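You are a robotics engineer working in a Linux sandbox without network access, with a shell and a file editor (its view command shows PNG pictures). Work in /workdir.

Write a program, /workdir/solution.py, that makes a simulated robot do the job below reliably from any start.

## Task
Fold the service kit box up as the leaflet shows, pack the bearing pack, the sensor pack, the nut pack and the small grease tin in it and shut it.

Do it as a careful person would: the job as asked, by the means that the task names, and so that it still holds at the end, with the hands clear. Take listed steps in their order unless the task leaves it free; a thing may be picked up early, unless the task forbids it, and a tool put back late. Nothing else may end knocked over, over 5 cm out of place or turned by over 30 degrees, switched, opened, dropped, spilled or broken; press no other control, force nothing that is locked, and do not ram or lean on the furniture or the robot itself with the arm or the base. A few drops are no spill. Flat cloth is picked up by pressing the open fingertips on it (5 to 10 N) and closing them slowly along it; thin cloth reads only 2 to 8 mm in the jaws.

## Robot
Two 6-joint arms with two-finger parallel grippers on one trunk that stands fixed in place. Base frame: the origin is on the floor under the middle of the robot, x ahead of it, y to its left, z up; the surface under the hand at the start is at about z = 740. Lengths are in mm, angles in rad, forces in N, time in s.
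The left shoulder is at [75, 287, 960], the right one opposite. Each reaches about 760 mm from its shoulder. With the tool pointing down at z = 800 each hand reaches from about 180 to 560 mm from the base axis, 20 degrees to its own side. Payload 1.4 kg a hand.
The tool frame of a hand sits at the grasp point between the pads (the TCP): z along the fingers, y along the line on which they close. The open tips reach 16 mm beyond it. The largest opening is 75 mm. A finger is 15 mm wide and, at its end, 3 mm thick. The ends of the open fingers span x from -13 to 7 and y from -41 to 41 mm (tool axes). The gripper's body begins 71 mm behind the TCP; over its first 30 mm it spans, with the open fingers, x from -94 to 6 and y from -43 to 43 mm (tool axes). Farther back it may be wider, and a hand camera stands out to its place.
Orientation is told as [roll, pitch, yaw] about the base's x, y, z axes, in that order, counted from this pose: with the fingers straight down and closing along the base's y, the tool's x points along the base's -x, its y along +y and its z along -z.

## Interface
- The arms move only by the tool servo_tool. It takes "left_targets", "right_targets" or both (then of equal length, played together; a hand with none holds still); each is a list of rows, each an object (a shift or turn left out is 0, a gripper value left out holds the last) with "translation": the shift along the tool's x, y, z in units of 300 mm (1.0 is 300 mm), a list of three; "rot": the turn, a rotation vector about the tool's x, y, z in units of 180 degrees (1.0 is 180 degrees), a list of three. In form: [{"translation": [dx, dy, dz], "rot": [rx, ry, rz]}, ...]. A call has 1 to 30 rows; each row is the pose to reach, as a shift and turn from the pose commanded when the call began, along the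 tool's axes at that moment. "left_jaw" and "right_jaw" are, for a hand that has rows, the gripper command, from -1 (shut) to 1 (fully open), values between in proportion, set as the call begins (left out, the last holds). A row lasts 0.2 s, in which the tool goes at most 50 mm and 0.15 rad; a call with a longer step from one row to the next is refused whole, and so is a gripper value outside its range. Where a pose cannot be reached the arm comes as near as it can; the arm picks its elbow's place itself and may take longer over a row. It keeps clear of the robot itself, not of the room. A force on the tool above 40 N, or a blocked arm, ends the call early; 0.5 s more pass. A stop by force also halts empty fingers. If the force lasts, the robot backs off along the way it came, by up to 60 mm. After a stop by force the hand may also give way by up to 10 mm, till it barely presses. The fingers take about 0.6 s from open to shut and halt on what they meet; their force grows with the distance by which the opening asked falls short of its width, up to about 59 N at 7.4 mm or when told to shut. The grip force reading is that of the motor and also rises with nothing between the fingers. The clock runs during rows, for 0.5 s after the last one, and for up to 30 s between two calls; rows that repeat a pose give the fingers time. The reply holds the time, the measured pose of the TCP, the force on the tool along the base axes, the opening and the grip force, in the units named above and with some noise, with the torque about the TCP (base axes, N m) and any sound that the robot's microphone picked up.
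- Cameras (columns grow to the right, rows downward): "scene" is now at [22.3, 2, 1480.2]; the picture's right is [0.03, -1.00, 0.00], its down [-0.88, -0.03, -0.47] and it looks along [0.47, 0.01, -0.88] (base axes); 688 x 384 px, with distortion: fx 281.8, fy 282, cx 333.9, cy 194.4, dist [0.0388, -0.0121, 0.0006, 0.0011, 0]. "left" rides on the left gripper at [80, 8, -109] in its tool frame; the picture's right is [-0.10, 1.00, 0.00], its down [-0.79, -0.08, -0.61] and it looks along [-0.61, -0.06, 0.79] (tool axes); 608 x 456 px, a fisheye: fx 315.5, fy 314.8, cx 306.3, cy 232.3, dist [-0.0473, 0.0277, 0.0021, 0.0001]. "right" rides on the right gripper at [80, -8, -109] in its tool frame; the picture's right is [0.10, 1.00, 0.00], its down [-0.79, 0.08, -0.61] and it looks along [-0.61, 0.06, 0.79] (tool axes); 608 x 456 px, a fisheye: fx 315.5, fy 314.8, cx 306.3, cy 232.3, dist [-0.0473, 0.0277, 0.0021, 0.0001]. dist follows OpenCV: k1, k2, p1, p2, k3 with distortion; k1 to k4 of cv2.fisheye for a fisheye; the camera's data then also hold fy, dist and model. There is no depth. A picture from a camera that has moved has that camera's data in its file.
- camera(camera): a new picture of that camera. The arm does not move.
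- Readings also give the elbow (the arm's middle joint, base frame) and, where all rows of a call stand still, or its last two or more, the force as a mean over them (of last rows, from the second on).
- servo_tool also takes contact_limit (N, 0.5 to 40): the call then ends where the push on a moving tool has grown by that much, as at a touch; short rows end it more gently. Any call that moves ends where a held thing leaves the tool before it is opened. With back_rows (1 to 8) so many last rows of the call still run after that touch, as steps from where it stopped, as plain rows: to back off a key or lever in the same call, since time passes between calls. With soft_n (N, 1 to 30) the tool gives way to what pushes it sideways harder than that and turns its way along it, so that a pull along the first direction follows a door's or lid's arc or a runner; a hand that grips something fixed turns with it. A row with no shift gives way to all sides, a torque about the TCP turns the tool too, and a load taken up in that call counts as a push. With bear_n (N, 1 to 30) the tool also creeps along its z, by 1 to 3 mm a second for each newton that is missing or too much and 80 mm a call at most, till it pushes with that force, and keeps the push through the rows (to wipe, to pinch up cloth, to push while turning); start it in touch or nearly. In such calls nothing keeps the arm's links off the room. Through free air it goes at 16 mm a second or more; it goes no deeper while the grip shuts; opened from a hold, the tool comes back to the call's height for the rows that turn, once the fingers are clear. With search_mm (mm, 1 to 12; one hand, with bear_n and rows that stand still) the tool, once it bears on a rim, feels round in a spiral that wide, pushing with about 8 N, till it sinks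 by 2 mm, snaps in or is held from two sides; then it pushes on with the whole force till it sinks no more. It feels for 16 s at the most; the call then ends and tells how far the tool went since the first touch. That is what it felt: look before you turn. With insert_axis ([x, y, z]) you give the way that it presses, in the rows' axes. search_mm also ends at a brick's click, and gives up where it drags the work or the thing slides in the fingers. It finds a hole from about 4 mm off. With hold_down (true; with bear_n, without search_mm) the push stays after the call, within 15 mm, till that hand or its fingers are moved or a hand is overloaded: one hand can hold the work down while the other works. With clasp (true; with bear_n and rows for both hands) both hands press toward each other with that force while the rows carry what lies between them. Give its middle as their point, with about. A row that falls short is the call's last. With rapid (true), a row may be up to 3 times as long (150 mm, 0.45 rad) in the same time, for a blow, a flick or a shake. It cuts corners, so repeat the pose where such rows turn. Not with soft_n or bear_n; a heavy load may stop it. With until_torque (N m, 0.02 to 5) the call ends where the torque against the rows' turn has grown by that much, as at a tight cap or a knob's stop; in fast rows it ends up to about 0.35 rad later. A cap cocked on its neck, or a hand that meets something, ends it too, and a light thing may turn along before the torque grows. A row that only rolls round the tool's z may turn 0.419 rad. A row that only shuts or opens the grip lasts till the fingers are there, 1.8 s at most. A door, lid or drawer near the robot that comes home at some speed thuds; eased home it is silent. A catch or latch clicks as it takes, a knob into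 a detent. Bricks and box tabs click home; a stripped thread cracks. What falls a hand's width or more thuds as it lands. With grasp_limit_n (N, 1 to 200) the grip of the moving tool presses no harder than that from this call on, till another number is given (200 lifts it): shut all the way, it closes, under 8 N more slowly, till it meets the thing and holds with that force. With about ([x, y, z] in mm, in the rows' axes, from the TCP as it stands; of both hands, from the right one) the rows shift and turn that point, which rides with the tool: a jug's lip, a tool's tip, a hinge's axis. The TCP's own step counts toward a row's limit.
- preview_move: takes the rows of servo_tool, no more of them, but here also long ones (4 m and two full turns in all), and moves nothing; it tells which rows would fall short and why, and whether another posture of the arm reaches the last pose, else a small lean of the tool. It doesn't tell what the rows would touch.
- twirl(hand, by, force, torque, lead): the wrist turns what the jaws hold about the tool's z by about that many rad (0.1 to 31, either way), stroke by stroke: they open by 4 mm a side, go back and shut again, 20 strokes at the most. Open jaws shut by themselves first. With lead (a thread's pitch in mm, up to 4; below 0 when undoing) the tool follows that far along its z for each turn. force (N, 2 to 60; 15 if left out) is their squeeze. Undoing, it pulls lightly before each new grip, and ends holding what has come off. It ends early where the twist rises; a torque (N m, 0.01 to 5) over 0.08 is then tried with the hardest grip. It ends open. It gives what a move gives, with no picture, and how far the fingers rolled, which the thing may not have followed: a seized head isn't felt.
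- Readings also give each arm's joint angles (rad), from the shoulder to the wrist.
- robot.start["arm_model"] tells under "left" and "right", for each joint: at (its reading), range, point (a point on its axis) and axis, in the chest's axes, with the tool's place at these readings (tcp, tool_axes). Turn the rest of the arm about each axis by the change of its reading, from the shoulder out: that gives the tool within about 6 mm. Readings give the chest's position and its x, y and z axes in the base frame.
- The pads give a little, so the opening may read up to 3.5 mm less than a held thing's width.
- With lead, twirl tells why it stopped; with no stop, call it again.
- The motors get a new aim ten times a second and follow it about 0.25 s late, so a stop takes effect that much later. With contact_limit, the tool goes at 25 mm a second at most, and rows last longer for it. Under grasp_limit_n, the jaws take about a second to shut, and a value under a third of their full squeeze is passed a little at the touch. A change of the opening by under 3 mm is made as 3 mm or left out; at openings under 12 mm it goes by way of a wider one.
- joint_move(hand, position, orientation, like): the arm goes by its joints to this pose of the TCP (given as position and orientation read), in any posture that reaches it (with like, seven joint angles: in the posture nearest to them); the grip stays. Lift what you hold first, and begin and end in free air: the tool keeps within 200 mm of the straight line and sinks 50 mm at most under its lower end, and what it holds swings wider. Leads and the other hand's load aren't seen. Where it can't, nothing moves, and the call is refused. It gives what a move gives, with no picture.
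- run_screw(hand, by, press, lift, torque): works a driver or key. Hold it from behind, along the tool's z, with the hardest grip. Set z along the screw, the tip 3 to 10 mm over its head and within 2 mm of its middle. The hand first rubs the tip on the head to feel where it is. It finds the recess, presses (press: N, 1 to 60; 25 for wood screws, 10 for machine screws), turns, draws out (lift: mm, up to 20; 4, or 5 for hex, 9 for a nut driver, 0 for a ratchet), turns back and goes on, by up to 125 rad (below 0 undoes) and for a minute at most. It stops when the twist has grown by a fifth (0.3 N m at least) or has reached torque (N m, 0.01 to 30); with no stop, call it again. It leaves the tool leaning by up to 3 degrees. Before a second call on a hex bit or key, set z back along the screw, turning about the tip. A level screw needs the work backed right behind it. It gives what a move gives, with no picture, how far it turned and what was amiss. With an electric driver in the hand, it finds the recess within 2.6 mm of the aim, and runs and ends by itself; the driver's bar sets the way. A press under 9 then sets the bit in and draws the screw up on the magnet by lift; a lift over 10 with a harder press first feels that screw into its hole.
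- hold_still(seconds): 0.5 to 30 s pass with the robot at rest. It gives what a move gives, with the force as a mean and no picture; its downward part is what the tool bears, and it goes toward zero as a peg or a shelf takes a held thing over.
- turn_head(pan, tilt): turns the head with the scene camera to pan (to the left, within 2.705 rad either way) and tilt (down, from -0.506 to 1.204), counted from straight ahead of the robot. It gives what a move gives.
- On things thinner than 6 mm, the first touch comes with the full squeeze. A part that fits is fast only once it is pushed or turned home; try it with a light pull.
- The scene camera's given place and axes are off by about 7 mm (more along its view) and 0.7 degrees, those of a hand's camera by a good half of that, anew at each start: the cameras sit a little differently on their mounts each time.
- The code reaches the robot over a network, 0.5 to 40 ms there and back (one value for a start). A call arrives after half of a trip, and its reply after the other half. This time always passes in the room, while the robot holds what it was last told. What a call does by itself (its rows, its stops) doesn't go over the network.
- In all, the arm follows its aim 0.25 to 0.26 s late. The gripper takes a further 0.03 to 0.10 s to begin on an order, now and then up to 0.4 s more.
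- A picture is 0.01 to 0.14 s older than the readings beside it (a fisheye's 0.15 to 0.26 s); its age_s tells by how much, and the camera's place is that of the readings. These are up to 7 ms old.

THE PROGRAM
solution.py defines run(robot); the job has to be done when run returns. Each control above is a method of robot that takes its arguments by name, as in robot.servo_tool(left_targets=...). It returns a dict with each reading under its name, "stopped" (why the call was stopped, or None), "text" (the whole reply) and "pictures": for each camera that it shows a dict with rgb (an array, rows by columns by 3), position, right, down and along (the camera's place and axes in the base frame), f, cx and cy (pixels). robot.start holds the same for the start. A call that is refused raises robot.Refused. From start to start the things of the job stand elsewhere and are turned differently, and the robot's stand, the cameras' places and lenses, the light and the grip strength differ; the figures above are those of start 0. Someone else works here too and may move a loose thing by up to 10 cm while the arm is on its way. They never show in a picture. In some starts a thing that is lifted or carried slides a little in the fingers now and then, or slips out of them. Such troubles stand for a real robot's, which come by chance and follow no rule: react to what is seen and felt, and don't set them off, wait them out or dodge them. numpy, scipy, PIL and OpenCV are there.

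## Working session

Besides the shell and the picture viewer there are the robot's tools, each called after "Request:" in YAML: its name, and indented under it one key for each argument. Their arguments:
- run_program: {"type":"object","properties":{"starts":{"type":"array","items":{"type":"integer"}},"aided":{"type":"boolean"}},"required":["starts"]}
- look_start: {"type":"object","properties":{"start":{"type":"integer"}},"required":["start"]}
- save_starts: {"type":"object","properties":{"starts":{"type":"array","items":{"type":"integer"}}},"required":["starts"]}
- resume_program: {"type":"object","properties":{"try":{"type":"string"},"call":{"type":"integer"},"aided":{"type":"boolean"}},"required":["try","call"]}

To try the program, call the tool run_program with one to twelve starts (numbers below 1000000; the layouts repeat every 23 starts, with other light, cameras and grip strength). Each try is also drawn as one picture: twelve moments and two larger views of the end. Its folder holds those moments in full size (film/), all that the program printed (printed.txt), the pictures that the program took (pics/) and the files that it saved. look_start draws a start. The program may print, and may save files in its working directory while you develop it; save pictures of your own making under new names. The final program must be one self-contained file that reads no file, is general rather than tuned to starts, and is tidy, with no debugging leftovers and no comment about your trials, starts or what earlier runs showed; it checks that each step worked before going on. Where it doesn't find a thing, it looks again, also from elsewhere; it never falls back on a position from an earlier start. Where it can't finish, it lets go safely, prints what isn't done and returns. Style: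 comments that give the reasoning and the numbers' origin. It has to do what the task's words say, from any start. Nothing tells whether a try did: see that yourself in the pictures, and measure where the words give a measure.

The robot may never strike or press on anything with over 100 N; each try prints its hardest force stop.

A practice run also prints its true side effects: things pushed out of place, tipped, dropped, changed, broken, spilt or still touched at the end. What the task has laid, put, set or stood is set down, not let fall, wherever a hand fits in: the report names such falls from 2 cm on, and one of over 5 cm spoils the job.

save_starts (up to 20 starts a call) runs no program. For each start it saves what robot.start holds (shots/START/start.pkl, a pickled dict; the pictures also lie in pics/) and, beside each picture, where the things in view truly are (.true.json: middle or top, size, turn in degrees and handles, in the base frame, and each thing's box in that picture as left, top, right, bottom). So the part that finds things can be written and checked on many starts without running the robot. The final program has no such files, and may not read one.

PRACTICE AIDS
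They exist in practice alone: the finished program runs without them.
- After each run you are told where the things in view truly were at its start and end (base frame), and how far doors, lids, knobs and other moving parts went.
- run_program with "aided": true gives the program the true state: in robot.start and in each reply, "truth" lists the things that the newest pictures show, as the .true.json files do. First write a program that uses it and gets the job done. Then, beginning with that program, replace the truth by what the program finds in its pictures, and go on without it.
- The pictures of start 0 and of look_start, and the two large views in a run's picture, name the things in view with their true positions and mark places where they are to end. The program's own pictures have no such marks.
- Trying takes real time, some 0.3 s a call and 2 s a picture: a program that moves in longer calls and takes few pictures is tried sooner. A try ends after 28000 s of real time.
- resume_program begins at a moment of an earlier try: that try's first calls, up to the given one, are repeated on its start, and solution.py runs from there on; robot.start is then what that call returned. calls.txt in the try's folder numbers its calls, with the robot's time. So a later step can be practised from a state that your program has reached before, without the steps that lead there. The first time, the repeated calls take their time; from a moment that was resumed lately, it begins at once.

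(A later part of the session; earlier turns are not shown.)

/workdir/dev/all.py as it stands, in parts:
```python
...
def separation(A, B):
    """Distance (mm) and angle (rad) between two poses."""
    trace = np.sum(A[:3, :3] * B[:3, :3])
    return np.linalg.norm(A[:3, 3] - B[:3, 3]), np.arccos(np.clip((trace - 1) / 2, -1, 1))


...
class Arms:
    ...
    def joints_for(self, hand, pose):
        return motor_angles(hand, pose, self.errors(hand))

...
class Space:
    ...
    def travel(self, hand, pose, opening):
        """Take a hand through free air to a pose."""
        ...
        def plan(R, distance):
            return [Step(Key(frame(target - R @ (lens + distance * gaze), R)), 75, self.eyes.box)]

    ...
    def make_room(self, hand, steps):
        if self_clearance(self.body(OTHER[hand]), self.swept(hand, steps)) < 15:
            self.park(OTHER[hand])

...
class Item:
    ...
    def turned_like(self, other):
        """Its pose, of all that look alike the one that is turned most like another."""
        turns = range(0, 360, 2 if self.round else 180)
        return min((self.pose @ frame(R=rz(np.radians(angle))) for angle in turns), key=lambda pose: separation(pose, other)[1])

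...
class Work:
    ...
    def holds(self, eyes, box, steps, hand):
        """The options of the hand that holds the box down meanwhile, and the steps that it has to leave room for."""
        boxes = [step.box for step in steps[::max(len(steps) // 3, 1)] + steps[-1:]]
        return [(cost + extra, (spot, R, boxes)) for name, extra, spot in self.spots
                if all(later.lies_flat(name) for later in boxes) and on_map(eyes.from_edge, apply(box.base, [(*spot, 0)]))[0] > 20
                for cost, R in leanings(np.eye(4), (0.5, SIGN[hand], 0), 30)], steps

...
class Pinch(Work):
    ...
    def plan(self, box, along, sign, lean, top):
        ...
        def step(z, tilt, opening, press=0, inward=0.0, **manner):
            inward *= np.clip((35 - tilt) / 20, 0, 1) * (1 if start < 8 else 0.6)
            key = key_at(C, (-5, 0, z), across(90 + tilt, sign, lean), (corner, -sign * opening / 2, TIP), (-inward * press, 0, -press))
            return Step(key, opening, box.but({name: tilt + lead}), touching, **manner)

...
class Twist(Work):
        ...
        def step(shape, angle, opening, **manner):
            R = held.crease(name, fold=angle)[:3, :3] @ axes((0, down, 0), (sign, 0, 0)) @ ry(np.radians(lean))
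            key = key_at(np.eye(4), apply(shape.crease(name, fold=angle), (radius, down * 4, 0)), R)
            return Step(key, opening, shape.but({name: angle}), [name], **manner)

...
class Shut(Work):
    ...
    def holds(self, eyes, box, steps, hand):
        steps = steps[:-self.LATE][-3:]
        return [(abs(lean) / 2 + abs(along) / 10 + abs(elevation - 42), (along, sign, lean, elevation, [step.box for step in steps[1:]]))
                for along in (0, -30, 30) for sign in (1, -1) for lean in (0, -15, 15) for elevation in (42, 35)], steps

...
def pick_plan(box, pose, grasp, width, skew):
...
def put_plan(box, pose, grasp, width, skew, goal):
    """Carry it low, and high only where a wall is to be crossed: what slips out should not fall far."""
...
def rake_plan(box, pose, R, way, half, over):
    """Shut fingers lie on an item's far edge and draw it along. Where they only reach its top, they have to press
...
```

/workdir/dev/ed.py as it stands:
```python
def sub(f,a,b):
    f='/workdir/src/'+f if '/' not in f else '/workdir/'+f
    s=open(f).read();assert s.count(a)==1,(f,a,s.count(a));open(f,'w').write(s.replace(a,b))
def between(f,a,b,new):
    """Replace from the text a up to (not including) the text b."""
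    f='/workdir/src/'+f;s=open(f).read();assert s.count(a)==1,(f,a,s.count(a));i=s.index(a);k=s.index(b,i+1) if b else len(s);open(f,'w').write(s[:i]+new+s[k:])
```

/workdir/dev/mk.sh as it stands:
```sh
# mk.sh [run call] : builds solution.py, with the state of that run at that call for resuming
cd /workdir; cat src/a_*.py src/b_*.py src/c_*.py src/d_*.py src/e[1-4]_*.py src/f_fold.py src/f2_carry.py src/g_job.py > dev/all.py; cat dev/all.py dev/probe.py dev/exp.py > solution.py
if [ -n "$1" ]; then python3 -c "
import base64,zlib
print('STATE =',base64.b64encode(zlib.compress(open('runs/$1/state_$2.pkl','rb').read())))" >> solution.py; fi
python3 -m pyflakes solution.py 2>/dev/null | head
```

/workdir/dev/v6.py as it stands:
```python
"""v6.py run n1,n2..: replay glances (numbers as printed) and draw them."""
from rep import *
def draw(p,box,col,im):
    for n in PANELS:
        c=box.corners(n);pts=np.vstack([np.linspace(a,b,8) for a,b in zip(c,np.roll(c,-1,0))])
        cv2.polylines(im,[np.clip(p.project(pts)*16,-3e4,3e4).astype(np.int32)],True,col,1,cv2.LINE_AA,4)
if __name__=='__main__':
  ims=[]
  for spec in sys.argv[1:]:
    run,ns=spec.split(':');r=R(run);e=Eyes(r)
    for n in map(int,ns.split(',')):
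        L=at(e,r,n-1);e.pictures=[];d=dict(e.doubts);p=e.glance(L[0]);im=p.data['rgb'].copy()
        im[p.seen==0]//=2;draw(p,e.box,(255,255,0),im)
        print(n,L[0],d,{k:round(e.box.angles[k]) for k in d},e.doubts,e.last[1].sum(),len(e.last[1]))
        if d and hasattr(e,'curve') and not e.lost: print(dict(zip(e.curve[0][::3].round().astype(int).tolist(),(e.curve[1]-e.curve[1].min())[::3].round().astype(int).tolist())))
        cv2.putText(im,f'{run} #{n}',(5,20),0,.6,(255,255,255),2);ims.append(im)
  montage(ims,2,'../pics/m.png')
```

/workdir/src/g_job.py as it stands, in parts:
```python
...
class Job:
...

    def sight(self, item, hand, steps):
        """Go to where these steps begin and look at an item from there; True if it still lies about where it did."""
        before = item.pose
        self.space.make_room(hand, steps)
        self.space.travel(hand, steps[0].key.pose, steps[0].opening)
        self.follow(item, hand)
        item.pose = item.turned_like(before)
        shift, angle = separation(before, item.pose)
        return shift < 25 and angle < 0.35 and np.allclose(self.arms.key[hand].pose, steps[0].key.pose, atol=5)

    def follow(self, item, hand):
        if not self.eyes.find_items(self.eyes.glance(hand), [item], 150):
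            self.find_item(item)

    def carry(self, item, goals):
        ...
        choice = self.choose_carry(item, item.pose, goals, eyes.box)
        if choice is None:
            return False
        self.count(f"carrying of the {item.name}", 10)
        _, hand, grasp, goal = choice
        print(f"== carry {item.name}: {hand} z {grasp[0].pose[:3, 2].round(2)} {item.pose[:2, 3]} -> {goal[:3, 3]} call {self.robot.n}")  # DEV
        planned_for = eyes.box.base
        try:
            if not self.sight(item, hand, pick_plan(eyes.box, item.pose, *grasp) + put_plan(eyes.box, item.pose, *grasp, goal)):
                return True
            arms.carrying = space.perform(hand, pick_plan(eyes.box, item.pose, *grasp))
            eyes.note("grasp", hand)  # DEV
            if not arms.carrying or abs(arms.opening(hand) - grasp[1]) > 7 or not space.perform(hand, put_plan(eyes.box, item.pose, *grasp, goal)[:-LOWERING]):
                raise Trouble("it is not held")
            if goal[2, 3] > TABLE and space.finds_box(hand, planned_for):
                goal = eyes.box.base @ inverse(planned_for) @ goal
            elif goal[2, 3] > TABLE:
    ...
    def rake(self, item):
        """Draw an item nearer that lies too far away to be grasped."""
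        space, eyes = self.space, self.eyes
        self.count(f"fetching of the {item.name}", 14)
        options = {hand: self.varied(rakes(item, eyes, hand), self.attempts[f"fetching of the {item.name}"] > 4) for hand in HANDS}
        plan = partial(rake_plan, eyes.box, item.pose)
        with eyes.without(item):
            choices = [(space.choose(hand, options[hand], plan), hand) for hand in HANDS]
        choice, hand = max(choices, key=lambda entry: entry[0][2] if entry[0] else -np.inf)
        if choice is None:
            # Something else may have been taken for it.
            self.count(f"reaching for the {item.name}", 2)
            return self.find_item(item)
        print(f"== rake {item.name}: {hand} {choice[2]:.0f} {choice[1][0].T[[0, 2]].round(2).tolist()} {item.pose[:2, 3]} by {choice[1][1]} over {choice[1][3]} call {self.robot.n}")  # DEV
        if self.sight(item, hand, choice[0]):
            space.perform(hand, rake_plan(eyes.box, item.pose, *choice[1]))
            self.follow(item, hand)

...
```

```bash
cd /workdir/dev && cat > _e.py <<'E'
from ed import *
between('g_job.py','    def sight(self','    def follow(self','''    def sight(self, item, hand, plan):
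        """Go to where a plan for an item's pose begins and look from there; True if the plan still holds."""
        before, steps = item.pose, plan(item.pose)
        self.space.make_room(hand, steps)
        self.space.travel(hand, steps[0].key.pose, steps[0].opening)
        self.follow(item, hand)
        item.pose = item.turned_like(before)
        shift, angle = separation(before, item.pose)
        return (shift < 25 and angle < 0.35 and np.allclose(self.arms.key[hand].pose, steps[0].key.pose, atol=5)
                and all(self.arms.joints_for(hand, step.key.pose)[1] > 0.01 for step in plan(item.pose)))

''')
sub('g_job.py','self.sight(item, hand, pick_plan(eyes.box, item.pose, *grasp) + put_plan(eyes.box, item.pose, *grasp, goal))','self.sight(item, hand, lambda pose: pick_plan(eyes.box, pose, *grasp) + put_plan(eyes.box, pose, *grasp, goal))')
sub('g_job.py','self.sight(item, hand, choice[0])','self.sight(item, hand, lambda pose: rake_plan(eyes.box, pose, *choice[1]))')
E
cat ed.py; python3 _e.py; grep -n "def follow" ../src/g_job.py; cd ..; grep -n -A25 "== carry bearing.*743" runs/112_start87/log.txt | cut -c1-200 | head -50; echo; grep -n -A12 "== carry nut" runs/112_start90/log.txt | cut -c1-200 | head -40
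```

```text
def sub(f,a,b):
    f='/workdir/src/'+f if '/' not in f else '/workdir/'+f
    s=open(f).read();assert s.count(a)==1,(f,a,s.count(a));open(f,'w').write(s.replace(a,b))
def between(f,a,b,new):
    """Replace from the text a up to (not including) the text b."""
    f='/workdir/src/'+f;s=open(f).read();assert s.count(a)==1,(f,a,s.count(a));i=s.index(a);k=s.index(b,i+1) if b else len(s);open(f,'w').write(s[:i]+new+s[k:])
268:    def follow(self, item, hand):
140:== carry bearing pack: right z [ 0.  0. -1.] [ 436.9 -222.7] -> [354.9  47.  743. ] call 732
141-  #103 r 1515s 17/35 LOST d[0. 0. 0.] e[-4 -3 -0]
142--- carry call 735 1515s real 2107s box [442.5  38.6  18.6]
143:== carry bearing pack: right z [ 0.  -0.3 -1. ] [ 479.8 -279.6] -> [394.7  58.4 743. ] call 735
144-grasp 1533s call 743  | r [ -66.  -311.1    3.4] want [ -66.6 -312.9    3.6] F [ 0.1 -0.1  0.4] w 39.7 12.0
145-  #106 r 1538s 24/107 LOST d[0. 0. 0.] e[35 9 -0]
146--- carry call 756 1554s real 2148s box [401.3  34.1  18.8]
147:== carry bearing pack: right z [ 0.  0. -1.] [ 475.8 -277.6] -> [353.4  53.7 743. ] call 756
148-grasp 1572s call 764  | r [ -27.2 -318.1    2.2] want [ -29.4 -319.     2. ] F [-0.7  0.   3.2] w 39.7 15.3
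149--- carry call 775 1589s real 2182s box [402.1  33.5  18.9]
150-== carry sensor pack: right z [ 0.  -0.3 -1. ] [ 402.9 -320.2] -> [446.2  25.3 743. ] call 775
151-grasp 1602s call 782  | r [-111.2 -328.6    4. ] want [-109.1 -327.8    3.6] F [-1.5 -0.2  3.5] w 34.9 14.0
152--- carry call 793 1618s real 2218s box [402.4  33.2  19.1]
153-== carry nut pack: right z [ 0.  0. -1.] [ 296.9 -204.4] -> [372.7  -0.3 743. ] call 793
154-grasp 1632s call 800  | r [-174.7 -184.2    2.4] want [-176.4 -182.8    2. ] F [-0.2 -0.   3.8] w 39.4 15.6
155--- carry call 811 1647s real 2252s box [403.   32.8  19. ]
156-== carry small grease tin: right z [ 0.1  0.2 -1. ] [ 533.6 -175.6] -> [428.8  77.6 743. ] call 811
157-grasp 1660s call 818  | r [  58.8 -238.3    3.9] want [  57.7 -237.2    3.6] F [0.4 0.4 3.6] w 41.9 7.5
158-  #120 r 1676s 89/91 d[-1.   1.1 -0.3] e[-4 3 0] be+=87(80)
159--- advance call 829 1676s real 2282s box [403.2  32.9  19.1]
160-== shut of the lid: left 27 [1, 12] 0 call 829
161-in 1753s call 894 l=74 fl=100 | r [  0.9 -63.4  72.8] want [  0.  -61.9  73.9] F [ 1.4 -3.1  0.2] w 0.0 41.1
162-in 1760s call 901 l=81 fl=97 | r [  0.4 -64.3  65.8] want [  0.  -63.2  64.2] F [-0.6 -2.1  1. ] w 0.0 41.1
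163-in 1767s call 908 b=87 l=85 fl=92 | r [  1.4 -65.5  60.2] want [  0.  -64.8  57.4] F [ 2.  -1.9 -0.6] w 0.0 40.7
164-  #125 r 1773s 85/93 d[-1.4  2.1  0.3] e[-2 1 -0] fl=91?(90)
165-  #126 r 1775s 101/105 d[-2.  -0.5 -0.4] e[-1 1 -0] fl=91?(90)
166-  #127 r 1789s 86/91 d[ 1.7 -0.1 -0. ] e[-3 1 -0] l=90?(92)
167-  #128 l 1789s 129/130 d[-0.6 -2.6 -0.5] e[-3 2 0] l=92(92)

139:== carry nut pack: right z [ 0.   0.5 -0.9] [ 616.  -143.6] -> [ 520. -180.  740.] call 717
140-grasp 1529s call 724  | r [ 252.  -103.6    5.2] want [ 249.9 -105.8    5. ] F [-0.8 -0.9 -0.3] w 39.5 10.3
141--- carry call 734 1542s real 2422s box [404.5  10.9 -11.8]
142:== carry nut pack: right z [ 0.  0. -1.] [ 516.9 -180. ] -> [361.9  -2.6 743. ] call 734
143-grasp 1554s call 741  | r [ 150.2 -163.7    2.1] want [ 149.9 -163.1    2. ] F [ 0.2 -0.1  3. ] w 39.5 11.8
144--- carry call 752 1569s real 2453s box [402.5  11.1 -11.9]
145-== carry small grease tin: right z [ 0.  0. -1.] [ 395.6 -294.2] -> [436.2 -18.5 743. ] call 752
146-grasp 1582s call 759  | r [  63.1 -307.4    1.5] want [  61.3 -307.9    2. ] F [ 1.1 -0.2  1.4] w 42.3 8.7
147-STOP stopped in row 14 (right hand): the held thing left the tool; the commanded pose is now the measured one []
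148-small grease tin: it is not held
149--- carry call 763 1590s real 2471s box [402.7  10.7 -12. ]
150-== carry small grease tin: right z [ 0.  0. -1.] [ 411.3 -199.3] -> [436.2 -18.9 743. ] call 763
151-grasp 1604s call 771  | r [  53.  -202.4    1.2] want [  52.7 -202.7    2. ] F [-0.2  1.2 -0.2] w 42.0 12.1
152--- advance call 782 1620s real 2501s box [405.6  13.7 -10.8]
153-== shut of the lid: left 35 [1, -12] 0 call 782
154-in 1691s call 841 l=71 fl=106 | r [ -0.2 -63.2  72.9] want [ -0.  -61.9  73.9] F [-1.2 -2.9  0. ] w 0.0 35.5
```

```bash
cd /workdir && grep -E "#(9[89]|10[0-9]) " runs/112_start87/glances.txt | cut -c1-150; cd dev; export OMP_NUM_THREADS=1; sh mk.sh 2>/dev/null; cd /workdir; sh dev/mk.sh; cd dev; python3 v6.py 112_start87:103,104,105,106 | tail -5; cat ../src/e2_belief.py
```

```text
  #98 l 1455s 53/56 d[ 0.5 -1.  -0.2] e[-3 -3 -0] b=26(27) l=-2(-2)
  #99 r 1467s 76/79 d[ 0.9 -2.1 -0.8] e[-4 -2 0]
  #100 l 1478s 53/58 d[ 2.7  1.  -0. ] e[-4 -3 0]
  #101 r 1511s 77/77 d[ 0.2 -0.9 -0.2] e[-4 -3 -0] b=13? fl=30?(68)
  #102 l 1511s 67/77 d[-0.5 -0.5 -0. ] e[-4 -3 -0] b=12 fl=72(68)
  #103 r 1515s 17/35 LOST d[0. 0. 0.] e[-4 -3 -0]
  #104 r 1515s 26/34 d[-40.8   2.9   0.2] e[35 9 -0]
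  #105 r 1524s 0/0 d[0. 0. 0.] e[35 9 -0]
  #106 r 1538s 24/107 LOST d[0. 0. 0.] e[35 9 -0]
  #107 s 1538s 113/121 e[-6 4 -0]
  #108 r 1554s 0/0 d[0. 0. 0.] e[-6 4 -0]
  #109 r 1562s 18/21 d[0.  0.6 0.7] e[-6 4 -0]
103 right {} {} {} 17 35
104 right {} {} {} 22 34
105 right {} {} {} 0 0
106 right {} {} {} 24 107


# ---------------------------------------------------------------- what the pictures tell of the box and the arms
# One Kalman filter holds the errors of both arms and of the head's camera, the box's place and its creases'
# angles. Its measurements are the places where the box's outline shows against something that is not card.

ERRORS = {"left": slice(0, 24), "right": slice(24, 48), "scene": slice(48, 54)}
PLACE, ANGLES = slice(54, 57), slice(57, 71)
# An arm's errors: joint offsets and sag in hundredths of a rad (per N m), then nudges of its stand and of its tool.
ARM_MEAN = np.concatenate([np.zeros(6), (0, 0.1, 0.1, 1.2, 1.2, 0), np.zeros(12)])
ARM_SPREAD = np.array([1.5, 2.5, 2.5, 5, 3, 5, 0, 0.15, 0.3, 0.6, 0.6, 0.5, 9, 6, 4, 2.5, 2.5, 2.5, 1, 1, 1, 1.5, 1.5, 1.5])
SCENE_SPREAD = np.array([7, 7, 11, 2.5, 2.5, 2.5])
FAMILIES = np.array([among(with_children(name)) for name in CREASES]).T


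def rim_points():
    """Points every 7 mm along all panels' rims: the panel's number, the point and the outward direction."""
    rows = []
    for i, panel in enumerate(PANELS.values()):
        for a, b, normal in zip(panel.outline, np.roll(panel.outline, -1, 0), panel.normals):
            count = int(np.linalg.norm(b - a) / 7)
            rows += [(i, *(a + (b - a) * (k + 0.5) / count), CARD / 2, *normal, 0) for k in range(count)]
    rows = np.array(rows)
    return rows[:, 0].astype(int), rows[:, 1:4], rows[:, 4:]


RIM_PANEL, RIM_POINT, RIM_OUTWARD = rim_points()
RIM_CUT = ((RIM_POINT + RIM_OUTWARD)[:, :2] @ NORMALS - OFFSETS).max(2).min(0) > 0          # not a crease


def placed_rims(box):
    """Where the rims' points are, with their outward directions and their panels' normals."""
    frames = np.array([box.frames[name] for name in PANELS])[RIM_PANEL]
    points, outward = (np.einsum("nij,nj->ni", frames[:, :3, :3], v) for v in (RIM_POINT, RIM_OUTWARD))
    return points + frames[:, :3, 3], outward, frames[:, :3, 2]


def dots(a, b):
    return (a * b).sum(-1, keepdims=True)


def units(vectors):
    return vectors / (np.linalg.norm(vectors, axis=-1, keepdims=True) + 1e-12)


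def outline(box, picture, doubts):
    """The points of the box's outline in a picture: their panels, places, and outward directions across the view.

    Left out are the panels beyond a crease in doubt, and all that they may cover.
    """
    (points, outward, face), eye = placed_rims(box), picture.pose[:3, 3]
    view = points - eye
    # Where the rim itself shows, the outline is its far edge.
    points = points + face * CARD / 2 * np.sign(dots(view, face)) * -np.sign(dots(view, outward))
    across_view = units(np.cross(np.cross(face, outward), view))
    facing = dots(across_view, outward)
    across_view *= np.sign(facing)
    beyond = points + across_view * (3 + 3 * np.linalg.norm(view, axis=1)[:, None] / picture.data["f"])
    rays = units(beyond - eye)
    free = np.isinf(box.hits(eye, rays)).all(0) & (abs(facing[:, 0]) > 0.08)
    # A rim just inside the outline of a nearer panel is hidden by it.
    grazing = points[free] + across_view[free] / 2
    free[free] = np.isinf(box.hits(eye, units(grazing - eye))).all(0)
    for name, (_, spread) in doubts.items():
        free &= ~among(with_children(name))[RIM_PANEL]
        for angle in np.clip(box.angles[name] + np.array([-1.2, -0.6, 0.6, 1.2]) * spread, 0, 180):
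            free[free] = np.isinf(box.but({name: angle}).hits(eye, rays[free], with_children(name))).all(0)
    return RIM_PANEL[free], points[free], across_view[free]


def find_edges(picture, uv, normals, spread):
    """Along each normal, how far it is to the likeliest change from card to something else; NaN where none shows."""
    reach = np.clip(3 * spread + 2.5, 0, 60)
    s = np.arange(-np.ceil(reach.max()) - 3, np.ceil(reach.max()) + 3.1, 0.5)
    lines = uv[:, None] + s[:, None] * normals[:, None]
    warmth = sample(picture.rgb @ np.float32([1, -0.5, -0.5]), lines)
    card, seen = sample(picture.card, lines), sample(picture.seen, lines)
    fall = warmth[:, 4:-8] - warmth[:, 8:-4]
    peak = (fall >= np.roll(fall, 1, 1)) & (fall > np.roll(fall, -1, 1)) & (fall > 10)
    peak &= (card[:, :-12] > 0.5) & (card[:, 12:] < 0.5) & (seen[:, 6:-6] > 0.9) & (abs(s[6:-6]) < reach[:, None])
    peak[:, [0, -1]] = False
    best = np.where(peak, np.log(np.clip(fall, 1, 30)) - (s[6:-6] / reach[:, None]) ** 2, -9).argmax(1).clip(1, fall.shape[1] - 2)
    before, at, after = (fall[np.arange(len(uv)), best + k] for k in (-1, 0, 1))
    return np.where(peak.any(1), s[6:-6][best] + 0.25 * (after - before) / (2 * at - before - after + 1e-9), np.nan)


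class Belief:
    def __init__(self):
        self.mean = np.concatenate([ARM_MEAN, ARM_MEAN, np.zeros(23)])
        self.cover = np.diag(np.concatenate([ARM_SPREAD, ARM_SPREAD, SCENE_SPREAD, np.zeros(3), np.full(14, 0.7)]) ** 2)
        self.mount = {}

    def box(self):
        x, y, yaw = self.mean[PLACE]
        return Shape(on_table(x, y, yaw / 200), dict(zip(CREASES, self.mean[ANGLES])))

    def spreads(self):
        return dict(zip(CREASES, np.sqrt(self.cover.diagonal()[ANGLES])))

    def copy(self):
        twin = Belief()
        twin.mean, twin.cover, twin.mount = self.mean.copy(), self.cover.copy(), self.mount
        return twin

    def assume(self, slots, values, spread):
        """Forget what was known of these entries."""
        self.mean[slots], self.cover[slots], self.cover[:, slots] = values, 0, 0
        self.loosen(slots, spread)

    def loosen(self, slots, spread):
        slots = np.arange(len(self.mean))[slots]
        self.cover[slots, slots] += np.square(spread)

    def camera(self, picture, mean):
        errors = mean[ERRORS[picture.camera]]
        if picture.camera == "scene":
            return picture.reported @ nudge(errors)
        return true_pose(picture.camera, picture.joints, errors) @ self.mount[picture.camera]

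    def motions(self, picture, box):
        """How a unit of each entry moves the box against the camera: rows of (shift at the origin, turn)."""
        rows = np.zeros((len(self.mean), 6))
        for i in np.r_[ERRORS[picture.camera]]:
            change = picture.pose @ inverse(self.camera(picture, self.mean + 0.01 * (np.arange(len(self.mean)) == i)))
            rows[i] = np.append(change[:3, 3], rotvec(change[:3, :3])) / 0.01
        pivots = [(box.base[:3, 3], UP / 200)] + [(C[:3, 3], -np.radians(C[:3, 1])) for C in map(box.crease, CREASES)]
        rows[PLACE.start:ANGLES.stop] = [*np.eye(6)[:2], *(np.append(np.cross(point, axis), axis) for point, axis in pivots)]
        return rows

    def align(self, picture, doubts):
        """Fit the outline to a picture. Gives each point's panel and whether it was found."""
        prior, cover, floor = self.mean.copy(), self.cover, 0
        picture.pose = self.camera(picture, prior)
        motions = self.motions(picture, self.box())
        for _ in range(6):
            panels, points, outward = outline(self.box(), picture, doubts)
            uv = picture.project(points)
            used = sample(picture.seen > picture.yellow, uv) > 0.9 if len(uv) else []
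            if np.sum(used) < 8:
                self.mean = prior
                return panels[:0], np.zeros(0, bool)
            panels, points, outward, uv = panels[used], points[used], outward[used], uv[used]
            slopes = np.stack([picture.project(points + 0.1 * step) - uv for step in np.eye(3)], 2) / 0.1
            along = np.einsum("nij,nj->ni", slopes, np.cross(outward, points - picture.pose[:3, 3]))
            normals = units(along[:, ::-1] * (1, -1))
            pull = np.einsum("ni,nij->nj", normals, slopes)
            normals, pull = (v * np.sign(dots(pull, outward)) for v in (normals, pull))
            J = np.column_stack([pull, np.cross(points, pull)]) @ motions.T
            J[:, ANGLES] *= FAMILIES[panels]
            spread = np.maximum(np.sqrt(((J @ cover) * J).sum(1)), floor)
            offsets = find_edges(picture, uv, normals, spread)
            found = np.isfinite(offsets)
            # An edge is good to half a pixel and the blank's measures to half a mm; five neighbours share their errors.
            noise = np.hypot(0.5, 0.5 * np.linalg.norm(pull[found], axis=1))
            J, wanted = J[found], offsets[found] + J[found] @ (self.mean - prior)
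            for softness in (0.6, 0.3, 0.15, 0.08):
                misses = wanted - J @ (self.mean - prior)
                weights = 1 / (5 * noise ** 2) / (1 + (misses / (1.5 * noise + softness * spread[found])) ** 2) ** 2
                cover = np.linalg.solve(np.eye(len(prior)) + self.cover @ (J.T * weights) @ J, self.cover)
                self.mean = prior + cover @ J.T @ (weights * wanted)
            picture.pose, floor = self.camera(picture, self.mean), np.median(spread) / 2.5
        self.cover = (cover + cover.T) / 2
        misses = abs(wanted - J @ (self.mean - prior))
        found[found] = misses < 1 + 2 * noise
        return panels, found


def locate(box, pictures, spans, counts):
    """The shift and turn (as in PLACE) that lay the box over most card in these pictures."""
    points = np.vstack([apply(box.frames[name], RIM_POINT[RIM_PANEL == i][::4] - 4 * RIM_OUTWARD[RIM_PANEL == i][::4])
                        for i, name in enumerate(PANELS)]) - box.base[:3, 3]
    maps = [cv2.GaussianBlur((2.0 * picture.card - 1) * picture.seen, (0, 0), 1.5).astype(np.float32) for picture in pictures]

    def score(rows):
        placed = np.einsum("rij,nj->rni", [rz(yaw / 200) for yaw in rows[:, 2]], points) + (rows * (1, 1, 0))[:, None] + box.base[:3, 3]
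        return sum(sample(image, picture.project(placed)).mean(1) for image, picture in zip(maps, pictures)) / len(pictures)

    return best_of(score, (0, 0, 0), spans, counts)


def misfit(box, name, shapes, picture):
    """How badly each of these shapes, which differ from the box beyond one crease, explains a picture.

    It is the area (cm2) in which card is wrongly there or missing, and the length (cm) of cut edges that do not
    show, less that of those that do. Only these tell a panel from the card behind it.
    """
    family, eye = with_children(name), picture.pose[:3, 3]
    corners = picture.project(np.vstack([shape.corners(other) for shape in shapes[::3] + shapes[-1:] for other in family]))
    low, high = (np.clip(v, 0, np.array(picture.card.shape[::-1]) - 1).astype(int) for v in (corners.min(0) - 8, corners.max(0) + 8))
    step = int(np.sqrt(np.prod(high - low) / 4000)) + 1
    v, u = (a.ravel() for a in np.mgrid[low[1]:high[1]:step, low[0]:high[0]:step])
    v, u = (a[picture.seen[v, u] > 0] for a in (v, u))
    if len(u) < 30:
        return np.zeros(len(shapes))
    rays, card = picture.rays(np.column_stack([u, v])), picture.card[v, u]
    bare = np.isinf(box.hits(eye, rays, [other for other in PANELS if other not in family])).all(0)
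    pixel = np.linalg.norm(box.crease(name)[:3, 3] - eye) / picture.data["f"]          # mm
    own = among(family)[RIM_PANEL]
    drawn = np.zeros(picture.card.shape, np.uint8)

    def edges(shape, chosen):
        points = placed_rims(shape)[0][chosen]
        distances = np.linalg.norm(points - eye, axis=1)
        uv = picture.project(points)
        return uv[(shape.hits(eye, units(points - eye)).min(0) > distances - 7) & (sample(picture.seen, uv) > 0.9)]

    # An edge that the other panels account for is no evidence.
    for spot in edges(box, ~own):
        cv2.circle(drawn, tuple(spot.astype(int)), int(5 / pixel) + 1, 1, -1)
    evidence = (0.45 - picture.edges) * (1 - drawn)
    costs = []
    for shape in shapes:
        wrong = np.isinf(shape.hits(eye, rays[bare], family)).all(0) == card[bare]
        uv = edges(shape, own & RIM_CUT)
        costs.append((wrong.sum() * (step * pixel / 10) ** 2, 0.7 * sample(evidence, uv).sum() if len(uv) else 0))
    return np.sum(costs, 1)
```

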